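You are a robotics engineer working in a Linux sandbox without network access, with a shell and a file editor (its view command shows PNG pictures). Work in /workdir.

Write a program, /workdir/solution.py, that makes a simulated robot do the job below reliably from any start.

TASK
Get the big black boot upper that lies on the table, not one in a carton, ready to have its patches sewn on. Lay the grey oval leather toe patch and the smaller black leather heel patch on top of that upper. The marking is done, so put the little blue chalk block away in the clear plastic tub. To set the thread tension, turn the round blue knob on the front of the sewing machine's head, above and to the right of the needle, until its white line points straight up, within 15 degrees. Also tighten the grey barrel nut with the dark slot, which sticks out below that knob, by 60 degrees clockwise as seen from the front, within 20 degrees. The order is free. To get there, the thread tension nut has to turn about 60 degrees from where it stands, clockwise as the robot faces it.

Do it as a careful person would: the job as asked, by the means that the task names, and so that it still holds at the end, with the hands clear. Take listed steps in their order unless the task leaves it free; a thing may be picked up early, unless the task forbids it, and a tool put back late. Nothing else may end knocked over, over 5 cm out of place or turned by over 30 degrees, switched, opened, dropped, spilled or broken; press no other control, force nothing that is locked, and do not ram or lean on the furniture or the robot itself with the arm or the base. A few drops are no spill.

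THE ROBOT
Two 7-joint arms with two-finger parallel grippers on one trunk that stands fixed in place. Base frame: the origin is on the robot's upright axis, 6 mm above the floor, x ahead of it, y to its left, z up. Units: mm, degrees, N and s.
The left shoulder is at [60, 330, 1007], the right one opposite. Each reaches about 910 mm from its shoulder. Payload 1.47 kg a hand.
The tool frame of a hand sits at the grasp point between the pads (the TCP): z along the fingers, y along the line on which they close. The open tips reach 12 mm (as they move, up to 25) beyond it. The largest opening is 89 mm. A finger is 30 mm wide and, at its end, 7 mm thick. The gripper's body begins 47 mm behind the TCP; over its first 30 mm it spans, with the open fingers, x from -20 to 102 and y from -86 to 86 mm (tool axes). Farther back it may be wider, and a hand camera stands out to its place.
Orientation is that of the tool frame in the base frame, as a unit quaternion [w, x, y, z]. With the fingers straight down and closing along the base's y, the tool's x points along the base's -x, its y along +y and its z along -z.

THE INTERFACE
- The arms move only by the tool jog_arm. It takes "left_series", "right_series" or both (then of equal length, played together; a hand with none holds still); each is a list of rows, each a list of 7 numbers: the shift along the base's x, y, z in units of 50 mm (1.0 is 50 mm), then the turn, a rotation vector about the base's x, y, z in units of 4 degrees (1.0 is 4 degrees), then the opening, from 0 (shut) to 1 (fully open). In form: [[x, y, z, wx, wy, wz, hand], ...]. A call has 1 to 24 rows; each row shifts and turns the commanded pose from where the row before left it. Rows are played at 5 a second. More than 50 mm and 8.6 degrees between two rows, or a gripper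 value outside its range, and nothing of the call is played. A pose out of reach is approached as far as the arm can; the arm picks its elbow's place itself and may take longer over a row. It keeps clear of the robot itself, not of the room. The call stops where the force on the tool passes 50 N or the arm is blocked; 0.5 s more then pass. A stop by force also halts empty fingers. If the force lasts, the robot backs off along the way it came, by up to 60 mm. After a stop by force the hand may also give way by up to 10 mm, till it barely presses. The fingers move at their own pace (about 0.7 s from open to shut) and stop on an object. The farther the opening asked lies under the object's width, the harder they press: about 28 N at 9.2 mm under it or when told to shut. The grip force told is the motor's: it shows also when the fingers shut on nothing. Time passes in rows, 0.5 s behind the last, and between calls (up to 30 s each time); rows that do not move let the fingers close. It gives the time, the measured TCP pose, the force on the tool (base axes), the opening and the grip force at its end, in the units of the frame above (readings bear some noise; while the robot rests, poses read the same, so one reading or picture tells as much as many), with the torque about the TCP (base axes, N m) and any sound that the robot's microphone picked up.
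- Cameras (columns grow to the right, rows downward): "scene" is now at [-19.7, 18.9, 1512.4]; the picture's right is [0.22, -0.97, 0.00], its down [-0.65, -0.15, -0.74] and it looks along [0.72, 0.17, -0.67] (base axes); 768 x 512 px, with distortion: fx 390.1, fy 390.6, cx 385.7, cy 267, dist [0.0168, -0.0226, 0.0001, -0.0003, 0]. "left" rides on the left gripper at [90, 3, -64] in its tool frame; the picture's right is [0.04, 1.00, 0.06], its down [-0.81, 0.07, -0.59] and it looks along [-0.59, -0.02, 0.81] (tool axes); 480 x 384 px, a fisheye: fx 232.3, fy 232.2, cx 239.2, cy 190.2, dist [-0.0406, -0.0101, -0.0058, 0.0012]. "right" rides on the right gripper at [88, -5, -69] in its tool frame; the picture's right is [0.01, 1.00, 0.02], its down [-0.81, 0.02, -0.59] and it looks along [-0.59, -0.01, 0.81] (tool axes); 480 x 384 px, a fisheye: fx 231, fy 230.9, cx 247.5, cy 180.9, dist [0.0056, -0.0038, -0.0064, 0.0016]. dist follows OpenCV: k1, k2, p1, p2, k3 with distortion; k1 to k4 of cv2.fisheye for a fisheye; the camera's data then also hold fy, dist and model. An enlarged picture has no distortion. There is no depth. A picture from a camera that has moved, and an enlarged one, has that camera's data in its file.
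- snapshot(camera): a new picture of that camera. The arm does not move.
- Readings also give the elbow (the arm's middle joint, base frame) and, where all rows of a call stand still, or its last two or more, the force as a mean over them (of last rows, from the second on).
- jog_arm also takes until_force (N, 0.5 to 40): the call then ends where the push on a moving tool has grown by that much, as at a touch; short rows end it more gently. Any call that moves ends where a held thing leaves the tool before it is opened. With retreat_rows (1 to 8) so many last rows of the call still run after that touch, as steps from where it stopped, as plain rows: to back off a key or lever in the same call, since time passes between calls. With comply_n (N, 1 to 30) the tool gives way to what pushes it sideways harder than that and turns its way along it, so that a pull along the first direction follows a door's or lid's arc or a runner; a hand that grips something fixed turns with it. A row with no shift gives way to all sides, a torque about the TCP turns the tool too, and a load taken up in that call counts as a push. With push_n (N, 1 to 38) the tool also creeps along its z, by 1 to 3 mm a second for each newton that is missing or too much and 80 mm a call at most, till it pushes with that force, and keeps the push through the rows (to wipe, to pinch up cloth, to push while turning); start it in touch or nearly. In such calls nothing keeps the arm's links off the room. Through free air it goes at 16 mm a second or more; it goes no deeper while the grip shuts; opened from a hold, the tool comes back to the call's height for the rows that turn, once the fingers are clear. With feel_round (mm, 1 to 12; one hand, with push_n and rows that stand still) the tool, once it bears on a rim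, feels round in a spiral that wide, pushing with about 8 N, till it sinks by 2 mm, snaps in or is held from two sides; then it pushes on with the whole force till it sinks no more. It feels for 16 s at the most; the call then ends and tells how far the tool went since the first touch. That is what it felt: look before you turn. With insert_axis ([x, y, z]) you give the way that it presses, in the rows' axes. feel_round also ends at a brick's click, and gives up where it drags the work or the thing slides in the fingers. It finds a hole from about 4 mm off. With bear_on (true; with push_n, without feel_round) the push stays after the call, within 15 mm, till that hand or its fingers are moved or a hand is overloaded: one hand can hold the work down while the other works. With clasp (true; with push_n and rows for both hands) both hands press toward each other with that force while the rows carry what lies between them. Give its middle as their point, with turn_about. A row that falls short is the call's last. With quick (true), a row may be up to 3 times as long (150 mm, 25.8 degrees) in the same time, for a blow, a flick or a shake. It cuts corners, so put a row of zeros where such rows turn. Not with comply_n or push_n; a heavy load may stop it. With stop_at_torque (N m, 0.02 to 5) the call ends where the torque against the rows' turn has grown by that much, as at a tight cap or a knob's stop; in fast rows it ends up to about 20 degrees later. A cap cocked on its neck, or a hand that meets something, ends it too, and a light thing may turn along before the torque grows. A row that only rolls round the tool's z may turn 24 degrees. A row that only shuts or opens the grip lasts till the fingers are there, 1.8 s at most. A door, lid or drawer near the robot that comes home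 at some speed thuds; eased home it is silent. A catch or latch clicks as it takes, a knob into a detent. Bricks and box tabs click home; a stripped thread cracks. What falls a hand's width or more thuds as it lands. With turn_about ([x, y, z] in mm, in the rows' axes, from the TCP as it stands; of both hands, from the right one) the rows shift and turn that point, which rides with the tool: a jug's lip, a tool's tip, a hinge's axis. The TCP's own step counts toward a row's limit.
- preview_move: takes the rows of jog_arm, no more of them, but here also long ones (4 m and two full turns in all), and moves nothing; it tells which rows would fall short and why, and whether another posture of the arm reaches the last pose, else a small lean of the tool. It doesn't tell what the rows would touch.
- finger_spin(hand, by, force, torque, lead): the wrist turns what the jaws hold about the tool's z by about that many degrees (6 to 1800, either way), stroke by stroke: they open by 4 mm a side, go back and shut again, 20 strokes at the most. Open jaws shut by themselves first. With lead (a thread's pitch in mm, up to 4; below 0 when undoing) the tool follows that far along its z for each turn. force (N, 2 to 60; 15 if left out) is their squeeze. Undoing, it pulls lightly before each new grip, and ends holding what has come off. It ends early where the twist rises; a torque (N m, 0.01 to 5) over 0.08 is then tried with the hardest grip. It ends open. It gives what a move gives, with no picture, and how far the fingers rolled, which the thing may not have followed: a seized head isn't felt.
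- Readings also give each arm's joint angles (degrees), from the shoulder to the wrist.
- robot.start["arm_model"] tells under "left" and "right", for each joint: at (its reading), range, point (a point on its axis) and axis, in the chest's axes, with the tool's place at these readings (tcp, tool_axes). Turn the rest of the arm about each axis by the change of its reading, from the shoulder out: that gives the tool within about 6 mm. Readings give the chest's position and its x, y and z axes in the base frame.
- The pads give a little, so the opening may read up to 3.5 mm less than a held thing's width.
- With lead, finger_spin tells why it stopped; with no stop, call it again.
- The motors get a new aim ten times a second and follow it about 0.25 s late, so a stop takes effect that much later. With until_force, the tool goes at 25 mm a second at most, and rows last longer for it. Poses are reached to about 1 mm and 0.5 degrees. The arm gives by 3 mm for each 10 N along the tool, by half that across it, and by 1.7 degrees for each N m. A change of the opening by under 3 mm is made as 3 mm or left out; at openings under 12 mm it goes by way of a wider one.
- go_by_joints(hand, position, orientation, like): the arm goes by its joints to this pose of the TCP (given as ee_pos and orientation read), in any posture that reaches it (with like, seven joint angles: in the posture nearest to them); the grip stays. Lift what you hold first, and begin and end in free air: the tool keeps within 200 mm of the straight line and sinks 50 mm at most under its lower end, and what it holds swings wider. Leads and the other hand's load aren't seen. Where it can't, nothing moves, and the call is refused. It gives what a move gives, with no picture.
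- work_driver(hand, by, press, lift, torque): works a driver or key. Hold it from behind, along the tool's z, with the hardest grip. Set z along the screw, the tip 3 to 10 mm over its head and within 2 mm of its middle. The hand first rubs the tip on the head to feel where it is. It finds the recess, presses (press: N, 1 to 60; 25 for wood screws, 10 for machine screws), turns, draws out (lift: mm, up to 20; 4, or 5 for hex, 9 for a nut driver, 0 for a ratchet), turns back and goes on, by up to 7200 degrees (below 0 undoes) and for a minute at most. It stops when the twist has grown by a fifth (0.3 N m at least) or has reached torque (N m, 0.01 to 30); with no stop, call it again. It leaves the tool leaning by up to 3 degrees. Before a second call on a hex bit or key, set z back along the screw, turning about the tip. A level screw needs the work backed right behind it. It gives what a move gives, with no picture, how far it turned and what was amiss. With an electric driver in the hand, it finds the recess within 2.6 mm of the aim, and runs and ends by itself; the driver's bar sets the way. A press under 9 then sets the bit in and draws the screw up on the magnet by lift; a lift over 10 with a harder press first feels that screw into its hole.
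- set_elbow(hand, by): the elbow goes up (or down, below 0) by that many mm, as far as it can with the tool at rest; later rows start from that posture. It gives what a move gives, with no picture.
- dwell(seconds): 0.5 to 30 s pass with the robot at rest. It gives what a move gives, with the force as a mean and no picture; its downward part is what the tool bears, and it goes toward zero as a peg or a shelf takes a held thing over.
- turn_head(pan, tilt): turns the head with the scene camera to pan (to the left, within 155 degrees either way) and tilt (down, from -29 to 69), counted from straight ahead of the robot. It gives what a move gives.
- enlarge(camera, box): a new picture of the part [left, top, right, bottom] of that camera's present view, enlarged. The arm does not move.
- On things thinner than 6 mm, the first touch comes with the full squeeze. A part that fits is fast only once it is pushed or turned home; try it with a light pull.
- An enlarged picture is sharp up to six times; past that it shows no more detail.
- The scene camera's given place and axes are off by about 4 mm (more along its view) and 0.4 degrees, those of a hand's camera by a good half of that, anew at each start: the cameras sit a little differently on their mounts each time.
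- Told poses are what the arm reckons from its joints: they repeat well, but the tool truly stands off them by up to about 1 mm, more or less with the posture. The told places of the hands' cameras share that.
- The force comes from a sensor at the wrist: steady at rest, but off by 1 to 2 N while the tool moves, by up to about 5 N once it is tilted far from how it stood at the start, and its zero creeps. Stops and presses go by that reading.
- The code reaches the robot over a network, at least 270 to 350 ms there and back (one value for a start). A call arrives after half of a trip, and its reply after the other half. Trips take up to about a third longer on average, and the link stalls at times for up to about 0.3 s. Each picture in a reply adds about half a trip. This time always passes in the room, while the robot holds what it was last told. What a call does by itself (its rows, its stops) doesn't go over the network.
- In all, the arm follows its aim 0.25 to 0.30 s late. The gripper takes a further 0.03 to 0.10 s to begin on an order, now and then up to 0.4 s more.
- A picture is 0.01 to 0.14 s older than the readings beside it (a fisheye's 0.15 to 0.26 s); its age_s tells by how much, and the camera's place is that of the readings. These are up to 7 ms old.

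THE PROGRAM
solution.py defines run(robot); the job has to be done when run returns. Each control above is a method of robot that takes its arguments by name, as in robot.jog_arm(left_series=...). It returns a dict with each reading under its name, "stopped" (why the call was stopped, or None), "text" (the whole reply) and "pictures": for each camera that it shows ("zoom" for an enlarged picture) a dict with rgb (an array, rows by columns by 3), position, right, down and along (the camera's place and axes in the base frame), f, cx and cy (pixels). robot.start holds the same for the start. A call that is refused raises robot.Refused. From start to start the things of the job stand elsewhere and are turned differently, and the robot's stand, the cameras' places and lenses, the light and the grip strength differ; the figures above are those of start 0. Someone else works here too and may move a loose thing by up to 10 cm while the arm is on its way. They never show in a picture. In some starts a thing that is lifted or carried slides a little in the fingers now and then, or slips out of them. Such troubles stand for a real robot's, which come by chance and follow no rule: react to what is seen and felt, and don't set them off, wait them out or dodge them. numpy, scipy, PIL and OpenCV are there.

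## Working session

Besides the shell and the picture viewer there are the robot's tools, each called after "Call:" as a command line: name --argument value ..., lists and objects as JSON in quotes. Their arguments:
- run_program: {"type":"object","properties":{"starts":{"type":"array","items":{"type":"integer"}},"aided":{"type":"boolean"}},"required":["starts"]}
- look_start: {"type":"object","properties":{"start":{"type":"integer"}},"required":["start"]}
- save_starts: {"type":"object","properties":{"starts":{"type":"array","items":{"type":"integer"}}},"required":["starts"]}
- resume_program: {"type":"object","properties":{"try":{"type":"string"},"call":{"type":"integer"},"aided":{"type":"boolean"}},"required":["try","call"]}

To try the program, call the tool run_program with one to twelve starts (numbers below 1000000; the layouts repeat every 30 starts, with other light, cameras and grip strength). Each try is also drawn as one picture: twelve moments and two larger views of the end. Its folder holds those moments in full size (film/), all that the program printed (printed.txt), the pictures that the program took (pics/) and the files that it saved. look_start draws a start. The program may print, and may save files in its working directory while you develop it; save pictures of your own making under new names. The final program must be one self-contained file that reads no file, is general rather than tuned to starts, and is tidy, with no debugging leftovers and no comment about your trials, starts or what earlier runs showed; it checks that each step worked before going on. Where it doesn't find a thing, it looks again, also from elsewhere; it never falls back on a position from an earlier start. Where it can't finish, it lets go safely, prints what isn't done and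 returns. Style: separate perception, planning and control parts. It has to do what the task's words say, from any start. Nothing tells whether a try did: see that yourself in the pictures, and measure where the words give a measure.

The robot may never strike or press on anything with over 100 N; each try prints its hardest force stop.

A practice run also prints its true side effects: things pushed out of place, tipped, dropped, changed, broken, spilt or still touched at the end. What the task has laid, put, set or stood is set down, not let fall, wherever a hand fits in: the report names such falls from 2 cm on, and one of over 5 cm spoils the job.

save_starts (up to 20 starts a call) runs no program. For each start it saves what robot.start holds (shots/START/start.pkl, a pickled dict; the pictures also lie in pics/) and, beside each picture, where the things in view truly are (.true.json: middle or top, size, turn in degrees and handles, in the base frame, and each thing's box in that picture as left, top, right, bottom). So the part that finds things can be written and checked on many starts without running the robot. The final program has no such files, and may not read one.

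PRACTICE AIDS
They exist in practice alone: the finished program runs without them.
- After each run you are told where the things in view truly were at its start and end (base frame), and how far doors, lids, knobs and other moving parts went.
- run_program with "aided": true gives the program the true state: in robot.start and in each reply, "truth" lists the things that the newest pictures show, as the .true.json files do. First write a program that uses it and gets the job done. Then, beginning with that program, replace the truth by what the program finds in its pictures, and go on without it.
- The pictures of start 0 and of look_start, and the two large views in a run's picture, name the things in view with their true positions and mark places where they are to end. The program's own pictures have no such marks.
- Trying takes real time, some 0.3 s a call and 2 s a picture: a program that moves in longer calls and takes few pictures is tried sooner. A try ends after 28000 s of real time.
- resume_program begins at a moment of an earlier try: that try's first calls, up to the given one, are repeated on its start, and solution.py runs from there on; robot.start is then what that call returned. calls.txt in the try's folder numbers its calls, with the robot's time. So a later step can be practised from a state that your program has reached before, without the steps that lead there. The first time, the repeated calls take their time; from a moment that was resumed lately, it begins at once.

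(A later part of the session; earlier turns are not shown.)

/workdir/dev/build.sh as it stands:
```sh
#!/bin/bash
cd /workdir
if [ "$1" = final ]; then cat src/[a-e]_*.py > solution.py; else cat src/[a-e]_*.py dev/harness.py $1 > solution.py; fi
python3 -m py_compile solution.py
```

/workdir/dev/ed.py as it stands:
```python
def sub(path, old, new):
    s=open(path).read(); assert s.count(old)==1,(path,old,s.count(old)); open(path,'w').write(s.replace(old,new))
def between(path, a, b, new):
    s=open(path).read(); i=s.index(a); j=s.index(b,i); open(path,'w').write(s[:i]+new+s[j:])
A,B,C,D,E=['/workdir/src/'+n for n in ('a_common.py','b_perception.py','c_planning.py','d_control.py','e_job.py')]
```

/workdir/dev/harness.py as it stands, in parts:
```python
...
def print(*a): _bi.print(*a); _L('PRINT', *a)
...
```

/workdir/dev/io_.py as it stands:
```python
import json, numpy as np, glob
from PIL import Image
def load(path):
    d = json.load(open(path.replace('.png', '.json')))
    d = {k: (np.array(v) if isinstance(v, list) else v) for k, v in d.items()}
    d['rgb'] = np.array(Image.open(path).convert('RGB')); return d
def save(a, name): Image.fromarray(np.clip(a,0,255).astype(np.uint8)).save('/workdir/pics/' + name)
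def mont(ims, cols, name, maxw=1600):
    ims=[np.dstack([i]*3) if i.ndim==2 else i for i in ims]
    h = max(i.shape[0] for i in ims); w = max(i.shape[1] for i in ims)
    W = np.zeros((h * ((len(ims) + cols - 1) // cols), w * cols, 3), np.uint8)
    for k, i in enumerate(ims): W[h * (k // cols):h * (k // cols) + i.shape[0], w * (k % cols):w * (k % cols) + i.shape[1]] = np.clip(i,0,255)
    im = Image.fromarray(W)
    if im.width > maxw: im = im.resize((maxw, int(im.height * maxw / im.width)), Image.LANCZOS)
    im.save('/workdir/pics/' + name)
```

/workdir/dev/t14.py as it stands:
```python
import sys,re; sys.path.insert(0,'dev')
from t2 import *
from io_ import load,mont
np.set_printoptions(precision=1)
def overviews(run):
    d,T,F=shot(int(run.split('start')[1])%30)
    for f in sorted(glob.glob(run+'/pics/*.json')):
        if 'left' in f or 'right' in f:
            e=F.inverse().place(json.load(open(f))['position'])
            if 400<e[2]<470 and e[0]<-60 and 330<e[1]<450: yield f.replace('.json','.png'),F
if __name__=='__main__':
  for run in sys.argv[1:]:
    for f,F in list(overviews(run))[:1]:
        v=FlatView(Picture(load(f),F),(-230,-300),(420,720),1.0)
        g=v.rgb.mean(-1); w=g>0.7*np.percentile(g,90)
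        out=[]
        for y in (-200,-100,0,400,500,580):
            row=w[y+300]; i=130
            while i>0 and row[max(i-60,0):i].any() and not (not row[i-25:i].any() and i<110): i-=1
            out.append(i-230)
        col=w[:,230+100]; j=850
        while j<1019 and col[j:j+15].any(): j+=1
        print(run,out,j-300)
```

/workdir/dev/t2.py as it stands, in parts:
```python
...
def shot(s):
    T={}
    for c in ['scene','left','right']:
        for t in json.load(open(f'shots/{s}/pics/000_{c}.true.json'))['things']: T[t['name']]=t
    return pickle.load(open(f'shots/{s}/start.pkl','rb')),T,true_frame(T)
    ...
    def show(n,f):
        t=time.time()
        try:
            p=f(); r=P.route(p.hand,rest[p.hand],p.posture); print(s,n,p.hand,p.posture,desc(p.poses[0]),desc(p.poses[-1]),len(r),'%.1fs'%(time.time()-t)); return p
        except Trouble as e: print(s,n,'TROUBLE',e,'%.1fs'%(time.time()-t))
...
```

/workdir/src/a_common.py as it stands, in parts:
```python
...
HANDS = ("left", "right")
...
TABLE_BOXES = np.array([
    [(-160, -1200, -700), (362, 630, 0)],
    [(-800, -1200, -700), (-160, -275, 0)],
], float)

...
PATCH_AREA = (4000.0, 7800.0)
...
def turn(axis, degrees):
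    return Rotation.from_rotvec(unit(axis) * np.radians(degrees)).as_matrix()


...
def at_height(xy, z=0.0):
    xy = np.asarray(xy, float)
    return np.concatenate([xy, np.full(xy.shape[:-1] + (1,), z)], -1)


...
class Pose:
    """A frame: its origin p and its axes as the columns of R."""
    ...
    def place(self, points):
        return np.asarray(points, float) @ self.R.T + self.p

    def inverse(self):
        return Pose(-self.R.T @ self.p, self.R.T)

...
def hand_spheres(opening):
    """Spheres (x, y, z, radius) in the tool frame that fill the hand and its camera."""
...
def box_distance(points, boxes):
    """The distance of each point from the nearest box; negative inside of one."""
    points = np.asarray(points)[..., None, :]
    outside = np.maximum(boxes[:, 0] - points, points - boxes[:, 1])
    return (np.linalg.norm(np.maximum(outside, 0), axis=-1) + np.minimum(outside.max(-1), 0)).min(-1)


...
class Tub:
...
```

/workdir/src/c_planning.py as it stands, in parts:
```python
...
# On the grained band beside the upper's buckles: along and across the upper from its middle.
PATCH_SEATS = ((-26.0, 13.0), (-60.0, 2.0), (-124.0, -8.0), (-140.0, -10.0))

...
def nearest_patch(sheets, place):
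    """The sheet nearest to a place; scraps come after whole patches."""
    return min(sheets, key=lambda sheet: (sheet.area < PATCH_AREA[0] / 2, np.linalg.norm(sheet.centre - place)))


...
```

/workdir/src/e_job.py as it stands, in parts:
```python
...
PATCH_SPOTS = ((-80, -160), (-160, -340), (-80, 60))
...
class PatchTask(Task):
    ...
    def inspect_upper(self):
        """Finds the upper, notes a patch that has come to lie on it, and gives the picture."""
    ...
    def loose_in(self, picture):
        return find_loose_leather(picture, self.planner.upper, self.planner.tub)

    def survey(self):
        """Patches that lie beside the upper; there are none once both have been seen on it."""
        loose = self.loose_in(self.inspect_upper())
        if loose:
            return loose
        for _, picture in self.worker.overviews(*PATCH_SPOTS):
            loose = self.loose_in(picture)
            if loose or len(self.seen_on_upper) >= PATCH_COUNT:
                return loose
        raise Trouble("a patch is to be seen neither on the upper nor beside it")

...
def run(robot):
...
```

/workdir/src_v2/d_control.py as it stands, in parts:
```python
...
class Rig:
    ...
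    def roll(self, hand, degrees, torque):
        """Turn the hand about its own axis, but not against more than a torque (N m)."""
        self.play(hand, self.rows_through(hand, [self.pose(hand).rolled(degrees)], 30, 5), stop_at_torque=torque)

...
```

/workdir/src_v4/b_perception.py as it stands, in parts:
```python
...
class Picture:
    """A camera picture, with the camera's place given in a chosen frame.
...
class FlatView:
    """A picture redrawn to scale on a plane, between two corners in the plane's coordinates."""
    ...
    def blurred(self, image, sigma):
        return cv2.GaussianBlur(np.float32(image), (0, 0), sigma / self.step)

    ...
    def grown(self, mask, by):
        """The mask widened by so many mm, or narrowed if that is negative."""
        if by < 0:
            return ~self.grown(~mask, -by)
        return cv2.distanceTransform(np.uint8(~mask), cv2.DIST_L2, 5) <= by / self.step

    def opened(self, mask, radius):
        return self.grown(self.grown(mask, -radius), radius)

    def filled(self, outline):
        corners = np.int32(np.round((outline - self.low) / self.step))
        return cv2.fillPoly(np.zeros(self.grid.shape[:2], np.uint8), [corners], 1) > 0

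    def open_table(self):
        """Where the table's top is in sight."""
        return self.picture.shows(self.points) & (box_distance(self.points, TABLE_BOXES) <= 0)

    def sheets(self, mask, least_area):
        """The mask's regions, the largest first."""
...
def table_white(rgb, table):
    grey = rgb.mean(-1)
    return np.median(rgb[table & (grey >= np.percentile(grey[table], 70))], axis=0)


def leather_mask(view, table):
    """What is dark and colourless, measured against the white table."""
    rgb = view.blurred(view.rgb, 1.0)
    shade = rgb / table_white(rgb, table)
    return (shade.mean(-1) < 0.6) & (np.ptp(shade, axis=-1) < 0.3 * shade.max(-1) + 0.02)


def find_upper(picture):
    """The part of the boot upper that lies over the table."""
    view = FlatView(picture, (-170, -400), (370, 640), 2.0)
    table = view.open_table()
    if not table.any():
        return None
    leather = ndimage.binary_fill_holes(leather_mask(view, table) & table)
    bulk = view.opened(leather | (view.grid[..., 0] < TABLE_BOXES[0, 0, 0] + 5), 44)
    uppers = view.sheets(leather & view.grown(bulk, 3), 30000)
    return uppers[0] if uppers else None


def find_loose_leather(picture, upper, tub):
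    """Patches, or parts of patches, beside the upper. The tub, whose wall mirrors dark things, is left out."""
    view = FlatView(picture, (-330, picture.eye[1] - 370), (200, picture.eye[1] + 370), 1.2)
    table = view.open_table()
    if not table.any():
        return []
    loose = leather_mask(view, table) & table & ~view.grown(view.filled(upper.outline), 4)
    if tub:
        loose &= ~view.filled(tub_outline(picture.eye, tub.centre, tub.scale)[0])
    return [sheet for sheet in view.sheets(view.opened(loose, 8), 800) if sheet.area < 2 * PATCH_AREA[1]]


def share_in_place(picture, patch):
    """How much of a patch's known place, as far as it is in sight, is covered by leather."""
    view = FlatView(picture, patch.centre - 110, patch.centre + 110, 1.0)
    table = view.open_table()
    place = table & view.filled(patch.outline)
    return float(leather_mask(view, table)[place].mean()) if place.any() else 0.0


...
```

View /workdir/pics/m.png

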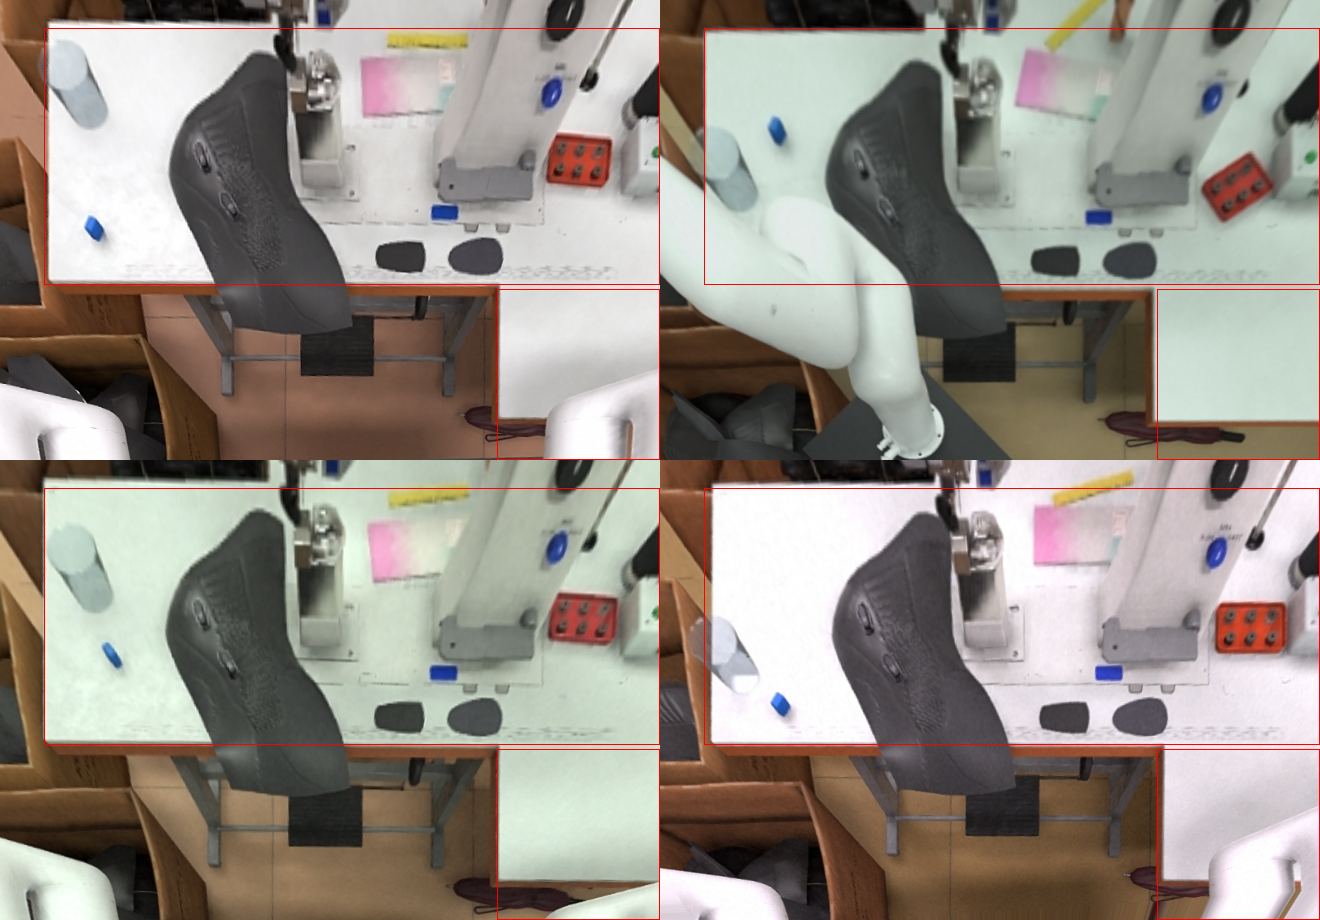

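```bash
cd /workdir && cat > /tmp/e2.py <<'EOF'
import sys; sys.path.insert(0,'/workdir/dev')
from ed import *
sub(A,"""    [(-160, -1200, -700), (362, 630, 0)],
    [(-800, -1200, -700), (-160, -275, 0)],
""","""    [(-150, -1200, -700), (362, 630, 0)],
    [(-800, -1200, -700), (0, -275, 0)],    # the wing on the right
""")
sub(C,"PATCH_SEATS = ((-26.0, 13.0), (-60.0, 2.0), (-124.0, -8.0), (-140.0, -10.0))","PATCH_SEATS = ((-32.0, 13.0), (-66.0, 2.0), (-130.0, -8.0), (-146.0, -10.0))")
sub(B,'''    """Patches, or parts of patches, beside the upper. The tub, whose wall mirrors dark things, is left out."""
''','''    """Patches, or parts of patches, beside the upper.

    Left out are the tub, whose wall mirrors dark things, and the table's edge, past which dark things show.
    """
''')
sub(B,'''    return [sheet for sheet in view.sheets(view.opened(loose, 8), 800) if sheet.area < 2 * PATCH_AREA[1]]
''','''    return [sheet for sheet in view.sheets(view.opened(loose, 8), 800)
            if sheet.area < 2 * PATCH_AREA[1] and box_distance(at_height(sheet.centre, -100), TABLE_BOXES) < -14]
''')
sub(E,'''        loose = self.loose_in(self.inspect_upper())
        if loose:
            return loose
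        for _, picture in self.worker.overviews(*PATCH_SPOTS):
            loose = self.loose_in(picture)
''','''        loose = self.loose_in(self.inspect_upper())
        for _, picture in self.worker.overviews(*PATCH_SPOTS):
            loose += self.loose_in(picture)
''')
sub(C,"sheet.area < PATCH_AREA[0] / 2","sheet.area < 0.7 * PATCH_AREA[0]")
EOF
python3 /tmp/e2.py; grep -h "> find_loose_leather" runs/02[08]_*/log.txt runs/03*/log.txt | grep -o "a[0-9]*)" | tr -d 'a)' | sort -n | awk '{b=int($1/500)*500; c[b]++} END{for(k in c) print k, c[k]}' | sort -n | tr '\n' ';'
cat > dev/t16.py <<'EOF'
import sys,re; sys.path.insert(0,'dev')
from t2 import *
from t14 import overviews
from io_ import load,mont
from multiprocessing import Pool
np.set_printoptions(precision=0)
def campose(d): return Pose(np.array(d['position']),np.array([d['right'],d['down'],d['along']]).T)
def one(run):
    rng=np.random.default_rng(1); s=int(run.split('start')[1]); d,T,F=shot(s if glob.glob(f'shots/{s}') else s%30)
    out=[]; ov=[f for f,_ in overviews(run)]
    if not ov: return run+' none'
    tubs=re.findall(r'> sight_tub Tub\(\[([^\]]*)\] ([\d.]+)',open(run+'/log.txt').read()); tub=Tub(np.array(tubs[-1][0].split(),float),float(tubs[-1][1]))
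    for f in sorted(glob.glob(run+'/pics/*.png')):
        cam=f.split('_')[-1][:-4]
        if cam not in HANDS or f<ov[0]: continue
        data=load(f)
        if F.inverse().place(data['position'])[2]<380: continue
        tool=Pose(np.array(d[cam+'_ee_pos']),Rotation.from_quat(np.roll(d[cam+'_orientation'],-1)).as_matrix()); tic=campose(d['pictures'][cam]).inverse()@tool
        res=[]
        for yaw,dx in ((0,0),(1.3,-4),(-1.3,-4),(-1.3,4)):
            E=Pose(np.array([dx,dx,dx]),turn(Z,yaw)); G=F@E; sp=hand_spheres(89)
            upper=find_upper(Picture(load([o for o in ov if o<=f][-1]),G))
            pic=Picture(data,G,np.c_[(G.inverse()@campose(data)@tic).place(sp[:,:3]),sp[:,3]])
            L=find_loose_leather(pic,upper,Tub(E.inverse().place(at_height(tub.centre))[:2],tub.scale))
            res.append(str(len(L))+''.join('!%s a%d'%(l.centre,l.area) for l in L if l.area<3800 or l.centre[1]>0))
        out.append('/'.join(res))
    return run+' '+' '.join(out)
with Pool(4) as p:
    for r in p.imap(one,sys.argv[1:]): print(r)
EOF
nproc; python3 dev/t16.py runs/020_* runs/028_* runs/03[01]_*
```

```text
500 6;1000 9;1500 2;2000 8;4500 2;5000 48;5500 2;6000 73;6500 36;7000 2;7500 1;8000 2;2
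runs/020_start11 0/0/0/0 0/0/0/0 2/2/2/2 0/0/0/0 0/0/0/0 1/1/1/1 0/0/0/0 0/0/0/0 0/0/0/0
runs/020_start12 0/0/0/0 0/0/0/0 2/2/2/2 0/0/0/0 0/0/0/0 1/1/1/1 0/0/0/0 0/0/0/0 0/0/0/0
runs/020_start13 0/0/0/0 0/0/0/0 2/2/2/2 0/0/0/0 0/0/0/0 1/1/1/1 0/0/0/0 0/0/0/0 0/0/0/0
runs/020_start14 0/0/0/0 0/0/0/0 2/2/2/2 0/0/0/0 0/0/0/0 1/1/1/1 0/0/0/0 0/0/0/0 0/0/0/0 0/0/0/0 0/0/0/0 0/0/0/0
runs/020_start16 0/0/0/0 0/0/0/0 2/2/2/2 0/0/0/0 0/0/0/0 1/1/1/1 0/0/0/0 0/0/0/0 0/0/0/0
runs/020_start17 0/0/0/0 0/0/0/0 2/2/2/2 0/0/0/0 0/0/0/0 1/1/1/1 0/0/0/0 0/0/0/0 1/1/1/1 0/0/0/0 0/0/0/0 1/1/1/1 0/0/0/0 0/0/0/0 1/1/1/1 0/0/0/0 0/0/0/0 1/1/1/1 0/0/0/0 0/0/0/0 1/1/1/1 0/0/0/0 0/0/0/0 1/1/1/1 0/0/0/0 0/0/0/0 1/1/1/1
runs/020_start18 0/0/0/0 0/0/0/0 2/2/2/2 0/0/0/0 0/0/0/0 1/1/1/1 0/0/0/0 0/0/0/0 0/0/0/0
runs/020_start19 0/0/0/0 0/0/0/0 2/2/2/2 0/0/0/0 0/0/0/0 1/1/1/1 0/0/0/0 0/0/0/0 0/0/0/0
runs/020_start8 0/0/0/0 0/0/0/0 2/2/2/2 0/0/0/0 0/0/0/0 1/1/1/1 0/0/0/0 0/0/0/0 0/0/0/0
runs/020_start9 0/0/0/0 0/0/0/0 2/2/2/2 0/0/0/0 0/0/0/0 1/1/1/1 0/0/0/0 0/0/0/0 0/0/0/0
runs/028_start30 0/0/0/0 0/0/0/0 2/2/2/2 0/0/0/0 0/0/0/0 1/1/1/1 0/0/0/0 0/0/0/0 0/0/0/0
runs/028_start32 0/0/0/0 0/0/0/0 2/2/2/2 0/0/0/0 0/0/0/0 1/1/1/1 0/0/0/0 0/0/0/0 0/0/0/0
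runs/028_start34 0/0/0/0 0/0/0/0 2/2/2/2 0/0/0/0 0/0/0/0 1/1/1/1 0/0/0/0 0/0/0/0 0/0/0/0
runs/028_start40 0/0/0/0 0/0/0/0 2/2/2/2 0/0/0/0 0/0/0/0 1/1/1/1 0/0/0/0 0/0/0/0 1/1/1/1 0/0/0/0 0/0/0/0 1/1/1/1 0/0/0/0 0/0/0/0 1/1/1/1 0/0/0/0 0/0/0/0 1/1/1/1 0/0/0/0 0/0/0/0 0/0/0/0
runs/028_start41 0/0/0/0 0/0/0/0 2/2/2/2 0/0/0/0 0/0/0/0 1/1/1/1 0/0/0/0 0/0/0/0 0/0/0/0
runs/028_start44 0/0/0/0 0/0/0/0 2/2/2/2 0/0/0/0 0/0/0/0 1/1/1/1 0/0/0/0 0/0/0/0 0/0/0/0
runs/028_start45 0/0/0/0 0/0/0/0 2/2/2/2 0/0/0/0 0/0/0/0 1/1/1/1 0/0/0/0 0/0/0/0 0/0/0/0
runs/028_start47 0/0/0/0 0/0/0/0 2/2/2/2 0/0/0/0 0/0/0/0 1/1/1/1 0/0/0/0 0/0/0/0 0/0/0/0
runs/030_start70 0/0/0/0 0/0/0/0 2/2/2/2 0/0/0/0 0/0/0/0 1/1/1/1 0/0/0/0 0/0/0/0 0/0/0/0
runs/031_start61 0/0/0/0 0/0/0/0 2/2/2/2 0/0/0/0 0/0/0/0 1/1/1/1 0/0/0/0 0/0/0/0 0/0/0/0
runs/031_start62 0/0/0/0 0/0/0/0 2/2/2/2 0/0/0/0 0/0/0/0 1/1/1/1 0/0/0/0 0/0/0/0 0/0/0/0
runs/031_start63 0/0/0/0 0/0/0/0 2/2/2/2 0/0/0/0 0/0/0/0 1/1/1/1 0/0/0/0 0/0/0/0 0/0/0/0
runs/031_start65 0/0/0/0 0/0/0/0 0/0/0/0 0/0/0/0 0/0/0/0 0/0/0/0 0/0/0/0 0/0/0/0 0/0/0/0 0/0/0/0 0/0/0/0 0/0/0/0 0/0/0/0 0/0/0/0 0/0/0/0 0/0/0/0
runs/031_start66 0/0/0/0 0/0/0/0 2/2/2/2 0/0/0/0 0/0/0/0 1/1/1/1 0/0/0/0 0/0/0/0 0/0/0/0
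runs/031_start67 0/0/0/0 0/0/0/0 2/2/2/2 0/0/0/0 0/0/0/0 1/1/1/1 0/0/0/0 0/0/0/0 0/0/0/0
runs/031_start75 0/0/0/0 0/0/0/0 2/2/2/2 0/0/0/0 0/0/0/0 1/1/1/1 0/0/0/0 0/0/0/0 0/0/0/0
```

```bash
cd /workdir && grep -n -E "> find_loose_leather.*a([78][0-9]{3}|[0-9]{3}|[123][0-9]{3})\)" runs/02[08]_*/log.txt runs/03*/log.txt | grep -v start65 | cut -c1-200; dev/build.sh
```

```text
runs/020_start13/log.txt:180:  > find_loose_leather [Sheet([-100.  -228.5] h-85 a6170), Sheet([-100.1  -79.1] h90 a5185), Sheet([10.2 62.1] h87 a958)] (0.4s) 
runs/020_start14/log.txt:212:  > find_loose_leather [Sheet([-101.8 -227. ] h-85 a6250), Sheet([-102.5  -76.7] h90 a5280), Sheet([11.  70.4] h89 a1013)] (0.4s) 
runs/020_start14/log.txt:286:  > find_loose_leather [Sheet([-102.  -226.9] h-85 a6253), Sheet([10.5 72.8] h87 a973)] (0.4s) 
runs/020_start14/log.txt:363:  > find_loose_leather [Sheet([10.6 71.8] h87 a956)] (0.4s) 
runs/020_start17/log.txt:245:  > find_loose_leather [Sheet([ -91.6 -228.5] h-82 a6288), Sheet([11.  74.7] h90 a956)] (0.3s) 
runs/020_start17/log.txt:274:  > find_loose_leather [Sheet([ -91.6 -228.5] h-82 a6312), Sheet([10.1 70.1] h88 a944)] (0.4s) 
runs/020_start17/log.txt:369:  > find_loose_leather [Sheet([ -91.8 -228.6] h-82 a6316), Sheet([ 9.2 73.4] h87 a1160)] (0.4s) 
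runs/020_start17/log.txt:468:  > find_loose_leather [Sheet([ -89.6 -229.1] h-82 a6279), Sheet([ 7.  64.6] h84 a1475)] (0.4s) 
runs/020_start18/log.txt:302:  > find_loose_leather [Sheet([-106.2 -229.8] h-85 a6810), Sheet([ -26.8 -224.1] h-20 a1642)] (0.3s) 
runs/028_start40/log.txt:291:  > find_loose_leather [Sheet([ -93.7 -230.5] h-70 a7958)] (0.4s) 
runs/028_start40/log.txt:370:  > find_loose_leather [Sheet([-103.7 -234.1] h-81 a7129)] (0.4s) 
runs/028_start40/log.txt:450:  > find_loose_leather [Sheet([-109.7 -237.4] h-82 a6990), Sheet([ -29.4 -237. ] h-55 a1760)] (0.4s) 
runs/028_start40/log.txt:530:  > find_loose_leather [Sheet([ -94.5 -224.4] h-47 a8462)] (0.4s) 
runs/028_start40/log.txt:613:  > find_loose_leather [Sheet([ -96.6 -228.5] h39 a8491)] (0.4s) 
runs/028_start41/log.txt:275:  > find_loose_leather [Sheet([-104.9 -233.2] h-84 a6597), Sheet([ -13.3 -234.8] h90 a849)] (0.4s) 
runs/030_start70/log.txt:300:  > find_loose_leather [Sheet([ -95.2 -230.2] h-73 a7404)] (0.4s) 
```

```bash
cd /workdir && cat > dev/t17.py <<'EOF'
import sys,re; sys.path.insert(0,'dev')
from t2 import *
from t14 import overviews
from io_ import load,mont
np.set_printoptions(precision=2)
def campose(d): return Pose(np.array(d['position']),np.array([d['right'],d['down'],d['along']]).T)
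def closeups(run):
    s=int(run.split('start')[1]); d,T,F=shot(s if glob.glob(f'shots/{s}') else s%30)
    ov=[f for f,_ in overviews(run)]
    for f in sorted(glob.glob(run+'/pics/*.png')):
        cam=f.split('_')[-1][:-4]
        if cam not in HANDS or f<ov[0]: continue
        data=json.load(open(f[:-4]+'.json'))
        tool=Pose(np.array(d[cam+'_ee_pos']),Rotation.from_quat(np.roll(d[cam+'_orientation'],-1)).as_matrix()); tic=campose(d['pictures'][cam]).inverse()@tool
        tp=F.inverse()@campose(data)@tic
        if abs(tp.p[2]-135)<12 and tp.p[1]<0:
            sp=hand_spheres(58); yield Picture(load(f),F,np.c_[tp.place(sp[:,:3]),sp[:,3]]),tp,find_upper(Picture(load(ov[0]),F))
if __name__=='__main__':
    ims=[]
    for run in sys.argv[1:]:
        for pic,tp,upper in closeups(run):
            if tp.p[1]>-150: continue
            v=FlatView(pic,(-200,-330),(40,-130),1.0); t=v.open_table(); rgb=v.blurred(v.rgb,1); sh=(rgb/table_white(rgb,t)).mean(-1)
            im=v.rgb.copy()
            L=find_loose_leather(pic,upper,None)
            for l in L: m=v.filled(l.outline); im[m^ndimage.binary_erosion(m)]=(255,0,0)
            print(run,round(float(sh[100,96]),2),[(l.centre.round(),round(l.heading),round(l.area)) for l in L])
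            ims.append(im.transpose(1,0,2)[::-1,::-1])
    mont(ims,6,'m.png')
EOF
python3 dev/t17.py runs/028_start40 runs/030_start70 runs/020_start18 runs/028_start41 runs/031_start6[1237]
```

```text
runs/028_start40 0.31 [(array([ -93., -231.]), -60, 8254)]
runs/028_start40 0.3 [(array([-105., -234.]), -81, 7073), (array([ -45., -248.]), -89, 1538)]
runs/028_start40 0.33 [(array([-112., -237.]), -82, 6921), (array([ -31., -238.]), -53, 1822)]
runs/028_start40 0.3 [(array([ -94., -224.]), 16, 8771)]
runs/028_start40 0.31 [(array([ -97., -229.]), 29, 8657)]
runs/030_start70 0.34 [(array([ -95., -228.]), -66, 7800)]
runs/020_start18 0.34 [(array([-105., -231.]), -84, 6761), (array([ -27., -225.]), -19, 1647)]
runs/028_start41 0.29 [(array([-107., -232.]), -85, 6638), (array([ -14., -232.]), 88, 996)]
runs/031_start61 0.31 [(array([-103., -231.]), -85, 6615)]
runs/031_start62 0.31 [(array([-103., -229.]), -85, 6224)]
runs/031_start63 0.37 [(array([-104., -237.]), -84, 6214)]
runs/031_start67 0.33 [(array([-102., -235.]), -85, 6409)]
```

View /workdir/pics/m.png

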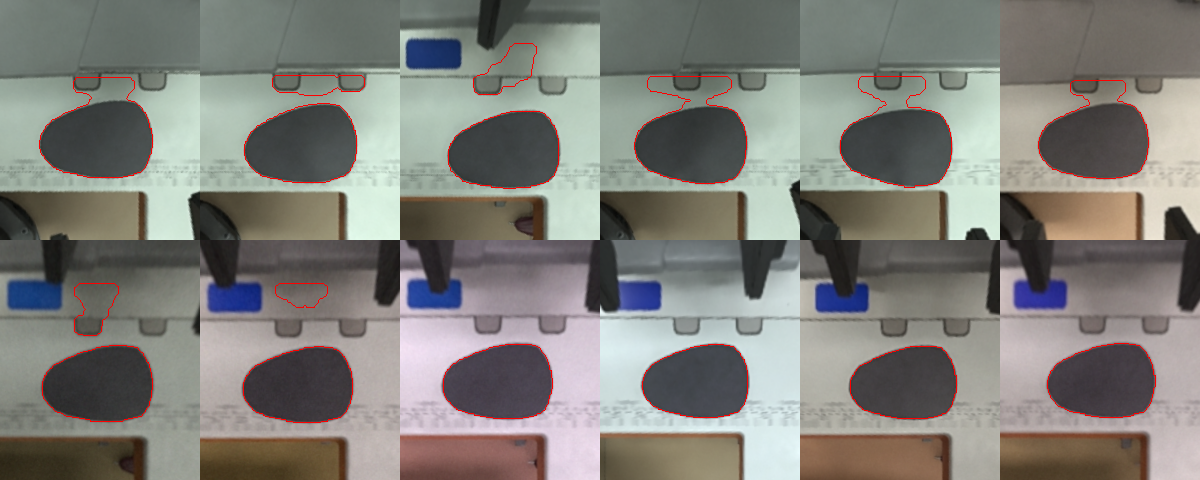

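```bash
cd /workdir && cat > /tmp/t18.py <<'EOF'
import sys,re; sys.path.insert(0,'dev')
from t17 import *
for run in sys.argv[1:]:
    s=int(run.split('start')[1]); d,T,F=shot(s if glob.glob(f'shots/{s}') else s%30)
    ov=[f for f,_ in overviews(run)]; upper=find_upper(Picture(load(ov[0]),F)); out=[]
    pics=[p for p,_,_ in closeups(run)]
    for f in sorted(glob.glob(run+'/pics/*t.png')):
        e=F.inverse().place(json.load(open(f[:-4]+'.json'))['position'])
        if f>ov[0] and e[2]>380 and e[1]<0: pics.insert(0,Picture(load(f),F)); break
    for pic in pics[:4]:
        v=FlatView(pic,(-330,pic.eye[1]-370),(200,pic.eye[1]+370),1.2); t=v.open_table(); rgb=v.blurred(v.rgb,1); sh=(rgb/table_white(rgb,t)).mean(-1)
        loc=ndimage.grey_closing(np.where(t,v.blurred(sh,2),0),size=85); r=sh/np.maximum(loc,1e-3)
        L=[l for l in find_loose_leather(pic,upper,None) if l.area>4000]
        if not L: continue
        m=np.any([v.filled(l.outline) for l in L],0); core=v.grown(v.opened(m&(sh<0.55),20),-5)&t; ring=v.grown(core,45)&~v.grown(core,15)&t&(v.grid[...,0]>-135)&~v.grown(v.filled(upper.outline),15)&(np.ptp(rgb,axis=-1)<0.3*rgb.max(-1))
        out.append('%.2f<%.2f (%.2f<%.2f)'%(np.percentile(sh[core],97),np.percentile(sh[ring],15),np.percentile(r[core],97),np.percentile(r[ring],15)))
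    print(run[5:],*out,sep=' | ')
EOF
python3 /tmp/t18.py runs/020_* runs/028_* runs/03[01]_*
```

```text
020_start11 | 0.38<0.70 (0.44<0.87) | 0.40<0.84 (0.41<0.90) | 0.32<0.61 (0.40<0.84)
020_start12 | 0.40<0.77 (0.43<0.91) | 0.41<0.83 (0.42<0.92) | 0.40<0.81 (0.42<0.91) | 0.35<0.62 (0.42<0.86)
020_start13 | 0.34<0.73 (0.38<0.91) | 0.35<0.79 (0.37<0.92) | 0.31<0.61 (0.35<0.84)
020_start14 | 0.38<0.72 (0.42<0.88) | 0.38<0.83 (0.39<0.92) | 0.33<0.63 (0.38<0.85)
020_start16 | 0.36<0.72 (0.41<0.89) | 0.36<0.83 (0.39<0.90) | 0.31<0.66 (0.38<0.84)
020_start17 | 0.36<0.70 (0.42<0.88) | 0.40<0.88 (0.40<0.93)
020_start18 | 0.38<0.73 (0.42<0.89) | 0.39<0.82 (0.40<0.92) | 0.33<0.60 (0.40<0.85)
020_start19 | 0.37<0.73 (0.42<0.88) | 0.39<0.83 (0.42<0.90) | 0.32<0.66 (0.38<0.86)
020_start8 | 0.38<0.73 (0.44<0.88) | 0.41<0.84 (0.42<0.91) | 0.34<0.61 (0.41<0.85)
020_start9 | 0.36<0.71 (0.42<0.91) | 0.38<0.81 (0.40<0.93) | 0.34<0.60 (0.40<0.86)
028_start30 | 0.36<0.71 (0.42<0.90) | 0.41<0.90 (0.41<0.93) | 0.32<0.63 (0.39<0.83)
028_start32 | 0.32<0.73 (0.40<0.94) | 0.40<0.89 (0.40<0.92) | 0.36<0.75 (0.38<0.87)
028_start34 | 0.33<0.76 (0.40<0.94) | 0.40<0.79 (0.41<0.93) | 0.35<0.61 (0.39<0.81)
028_start40 | 0.36<0.74 (0.39<0.84) | 0.36<0.77 (0.39<0.93) | 0.33<0.54 (0.44<0.89) | 0.34<0.53 (0.47<0.86)
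028_start41 | 0.34<0.74 (0.39<0.91) | 0.37<0.81 (0.37<0.92) | 0.32<0.60 (0.36<0.85)
028_start44 | 0.37<0.77 (0.41<0.90) | 0.38<0.82 (0.39<0.93) | 0.32<0.62 (0.37<0.86)
028_start45 | 0.34<0.74 (0.40<0.93) | 0.44<0.85 (0.44<0.93) | 0.37<0.67 (0.42<0.89)
028_start47 | 0.37<0.72 (0.42<0.88) | 0.41<0.87 (0.40<0.92) | 0.36<0.66 (0.38<0.83)
030_start70 | 0.38<0.74 (0.40<0.86) | 0.37<0.75 (0.39<0.92) | 0.35<0.51 (0.46<0.91)
031_start61 | 0.34<0.70 (0.39<0.91) | 0.37<0.86 (0.37<0.92) | 0.32<0.62 (0.36<0.85)
031_start62 | 0.31<0.74 (0.37<0.93) | 0.37<0.88 (0.37<0.92) | 0.33<0.75 (0.35<0.88)
031_start63 | 0.40<0.72 (0.46<0.90) | 0.44<0.89 (0.43<0.92) | 0.39<0.66 (0.43<0.86)
031_start65
031_start66 | 0.35<0.70 (0.41<0.88) | 0.39<0.89 (0.39<0.91) | 0.35<0.72 (0.38<0.86)
031_start67 | 0.39<0.72 (0.43<0.89) | 0.43<0.91 (0.42<0.92) | 0.33<0.62 (0.39<0.86)
031_start75 | 0.32<0.70 (0.38<0.94) | 0.40<0.82 (0.40<0.94) | 0.37<0.68 (0.39<0.89)
```

```bash
cd /workdir && cat > /tmp/e3.py <<'EOF'
import sys; sys.path.insert(0,'/workdir/dev')
from ed import *
sub(B,'''def find_upper(picture):''','''def patch_mask(view, table):
    """Leather that is much darker than the table right round it, which a soft shadow is not."""
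    grey = view.blurred(view.rgb.mean(-1), 1.0) * table
    surround = ndimage.grey_closing(grey, size=int(110 / view.step))
    return table & leather_mask(view, table) & (grey < 0.68 * surround)


def find_upper(picture):''')
sub(B,"loose = leather_mask(view, table) & table & ~view","loose = patch_mask(view, table) & ~view")
sub(B,"return float(leather_mask(view, table)[place].mean())","return float(patch_mask(view, table)[place].mean())")
EOF
python3 /tmp/e3.py
cat > dev/t19.py <<'EOF'
import sys,re; sys.path.insert(0,'dev')
from t17 import *
for run in sys.argv[1:]:
    s=int(run.split('start')[1]); d,T,F=shot(s if glob.glob(f'shots/{s}') else s%30)
    ov=[f for f,_ in overviews(run)]; upper=find_upper(Picture(load(ov[0]),F)); out=[]; patch=None
    for f in sorted(glob.glob(run+'/pics/*.png')):
        cam=f.split('_')[-1][:-4]
        if cam not in HANDS or f<ov[0]: continue
        data=json.load(open(f[:-4]+'.json'))
        tool=Pose(np.array(d[cam+'_ee_pos']),Rotation.from_quat(np.roll(d[cam+'_orientation'],-1)).as_matrix()); tic=campose(d['pictures'][cam]).inverse()@tool
        tp=F.inverse()@campose(data)@tic
        if tp.p[1]>0 or tp.p[2]>150: continue
        sp=hand_spheres(13 if 55<tp.p[2]<90 else 58); pic=Picture(load(f),F,np.c_[tp.place(sp[:,:3]),sp[:,3]])
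        if tp.p[2]>120:
            L=find_loose_leather(pic,upper,None); patch=nearest_patch(L,tp.p[:2]); out.append('| '+' '.join('a%d'%l.area for l in L)+' h%d'%patch.heading)
        else: out.append('%.2f'%share_in_place(pic,patch))
    print(run[5:],*out,'  old',*re.findall(r'share_in_place ([\d.]+)',open(run+'/log.txt').read())[:4])
EOF
python3 dev/t19.py runs/020_* runs/028_* runs/030_* runs/031_start6[12367] runs/031_start75
```

```text
020_start11 | a6361 a5147 h89 1.00 0.07 | a6456 h-84 0.99 0.15   old 1.00 0.06 0.99 0.13
020_start12 | a6569 a5400 h89 | a6596 a5441 h89 0.97 0.07 | a6755 h-85 0.97 0.10   old 0.96 0.07 0.96 0.10
020_start13 | a6639 a5384 h89 0.98 0.05 | a6717 h-84 0.97 0.08   old 0.98 0.05 0.98 0.08
020_start14 | a6266 a5123 h89 1.00 0.06 | a6392 h-84 0.99 0.13   old 1.00 0.06 1.00 0.12
020_start16 | a6001 a4876 h89 0.97 0.07 | a6112 h-84 0.95 0.11   old 0.96 0.07 0.97 0.10
020_start17 | a6328 a5146 h-89 1.00 0.07   old 0.99 0.07
020_start18 | a6505 a5361 h89 0.99 0.05 | a6685 h-84 0.98 0.13   old 0.99 0.05 0.97 0.13
020_start19 | a6381 a5233 h89 1.00 0.07 | a6522 h-85 0.99 0.13   old 1.00 0.08 0.99 0.14
020_start8 | a6298 a5143 h89 1.00 0.07 | a6451 h-85 0.99 0.11   old 1.00 0.07 0.99 0.11
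020_start9 | a6550 a5284 h89 0.97 0.05 | a6639 h-84 0.98 0.09   old 0.97 0.05 0.97 0.09
028_start30 | a6421 a5176 h89 1.00 0.05 | a6492 h-84 1.00 0.10   old 1.00 0.05 1.00 0.10
028_start32 | a6439 a5228 h89 1.00 0.07 | a6470 h-85 0.98 0.11   old 1.00 0.07 0.99 0.11
028_start34 | a6629 a5435 h89 0.95 0.06 | a6809 h-85 0.94 0.09   old 0.96 0.05 0.95 0.09
028_start40 | a6785 a5566 h89 0.95 0.10 | a6848 h-84 0.96 0.22 | a6844 h-81 0.97 0.36 | a6789 h-82 0.98 0.22 | a6807 h-88 0.97 0.26 | a6862 h88 0.95 0.19   old 0.95 0.10 0.96 0.32
028_start41 | a6526 a5304 h89 1.00 0.05 | a6638 h-84 0.97 0.09   old 1.00 0.05 0.98 0.09
028_start44 | a6455 a5261 h89 0.98 0.05 | a6578 h-85 0.99 0.12   old 0.99 0.05 0.98 0.11
028_start45 | a6322 a5178 h89 1.00 0.06 | a6434 h-84 0.99 0.13   old 1.00 0.06 0.99 0.13
028_start47 | a6294 a5136 h89 1.00 0.06 | a6662 h-84 0.99 0.13   old 1.00 0.06 0.99 0.12
030_start70 | a6476 a5344 h89 1.00 0.09 | a6510 h-85 0.99 0.25   old 1.00 0.10 0.99 0.36
031_start61 | a6557 a5329 h-89 0.99 0.07 | a6615 h-84 0.99 0.13   old 1.00 0.07 0.99 0.12
031_start62 | a6143 a4991 h-89 0.99 0.07 | a6223 h-84 0.96 0.12   old 0.99 0.07 0.99 0.12
031_start63 | a6847 a5550 h-89 0.97 0.06 | a6201 h-84 0.99 0.10   old 0.99 0.06 0.99 0.10
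031_start66 | a6235 a5088 h89 1.00 0.07 | a6320 h-84 1.00 0.13   old 1.00 0.07 1.00 0.12
031_start67 | a6236 a5066 h89 1.00 0.09 | a6351 h-84 0.99 0.18   old 1.00 0.08 1.00 0.17
031_start75 | a6408 a5211 h-89 1.00 0.07 | a6431 h-84 0.99 0.13   old 1.00 0.06 1.00 0.13
```

```bash
cd /workdir && grep -n "patch_mask" src/b_perception.py && grep -n "(-150, -1200" src/a_common.py && dev/build.sh && python3 dev/t16.py runs/031_start65 runs/028_start40 runs/020_start14 runs/030_start70
```

```text
275:def patch_mask(view, table):
303:    loose = patch_mask(view, table) & ~view.grown(view.filled(upper.outline), 4)
315:    return float(patch_mask(view, table)[place].mean()) if place.any() else 0.0
60:    [(-150, -1200, -700), (362, 630, 0)],
runs/031_start65 0/0/0/0 0/0/0/0 0/0/0/0 0/0/0/0 0/0/0/0 0/0/0/0 0/0/0/0 0/0/0/0 0/0/0/0 0/0/0/0 0/0/0/0 0/0/0/0 0/0/0/0 0/0/0/0 0/0/0/0 0/0/0/0
runs/028_start40 0/0/0/0 0/0/0/0 2/2/2/2 0/0/0/0 0/0/0/0 1/1/1/1 0/0/0/0 0/0/0/0 1/1/1/1 0/0/0/0 0/0/0/0 1/1/1/1 0/0/0/0 0/0/0/0 1/1/1/1 0/0/0/0 0/0/0/0 1/1/1/1 0/0/0/0 0/0/0/0 0/0/0/0
runs/020_start14 0/0/0/0 0/0/0/0 2/2/2/2 0/0/0/0 0/0/0/0 1/1/1/1 0/0/0/0 0/0/0/0 0/0/0/0 0/0/0/0 0/0/0/0 0/0/0/0
runs/030_start70 0/0/0/0 0/0/0/0 2/2/2/2 0/0/0/0 0/0/0/0 1/1/1/1 0/0/0/0 0/0/0/0 0/0/0/0
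```

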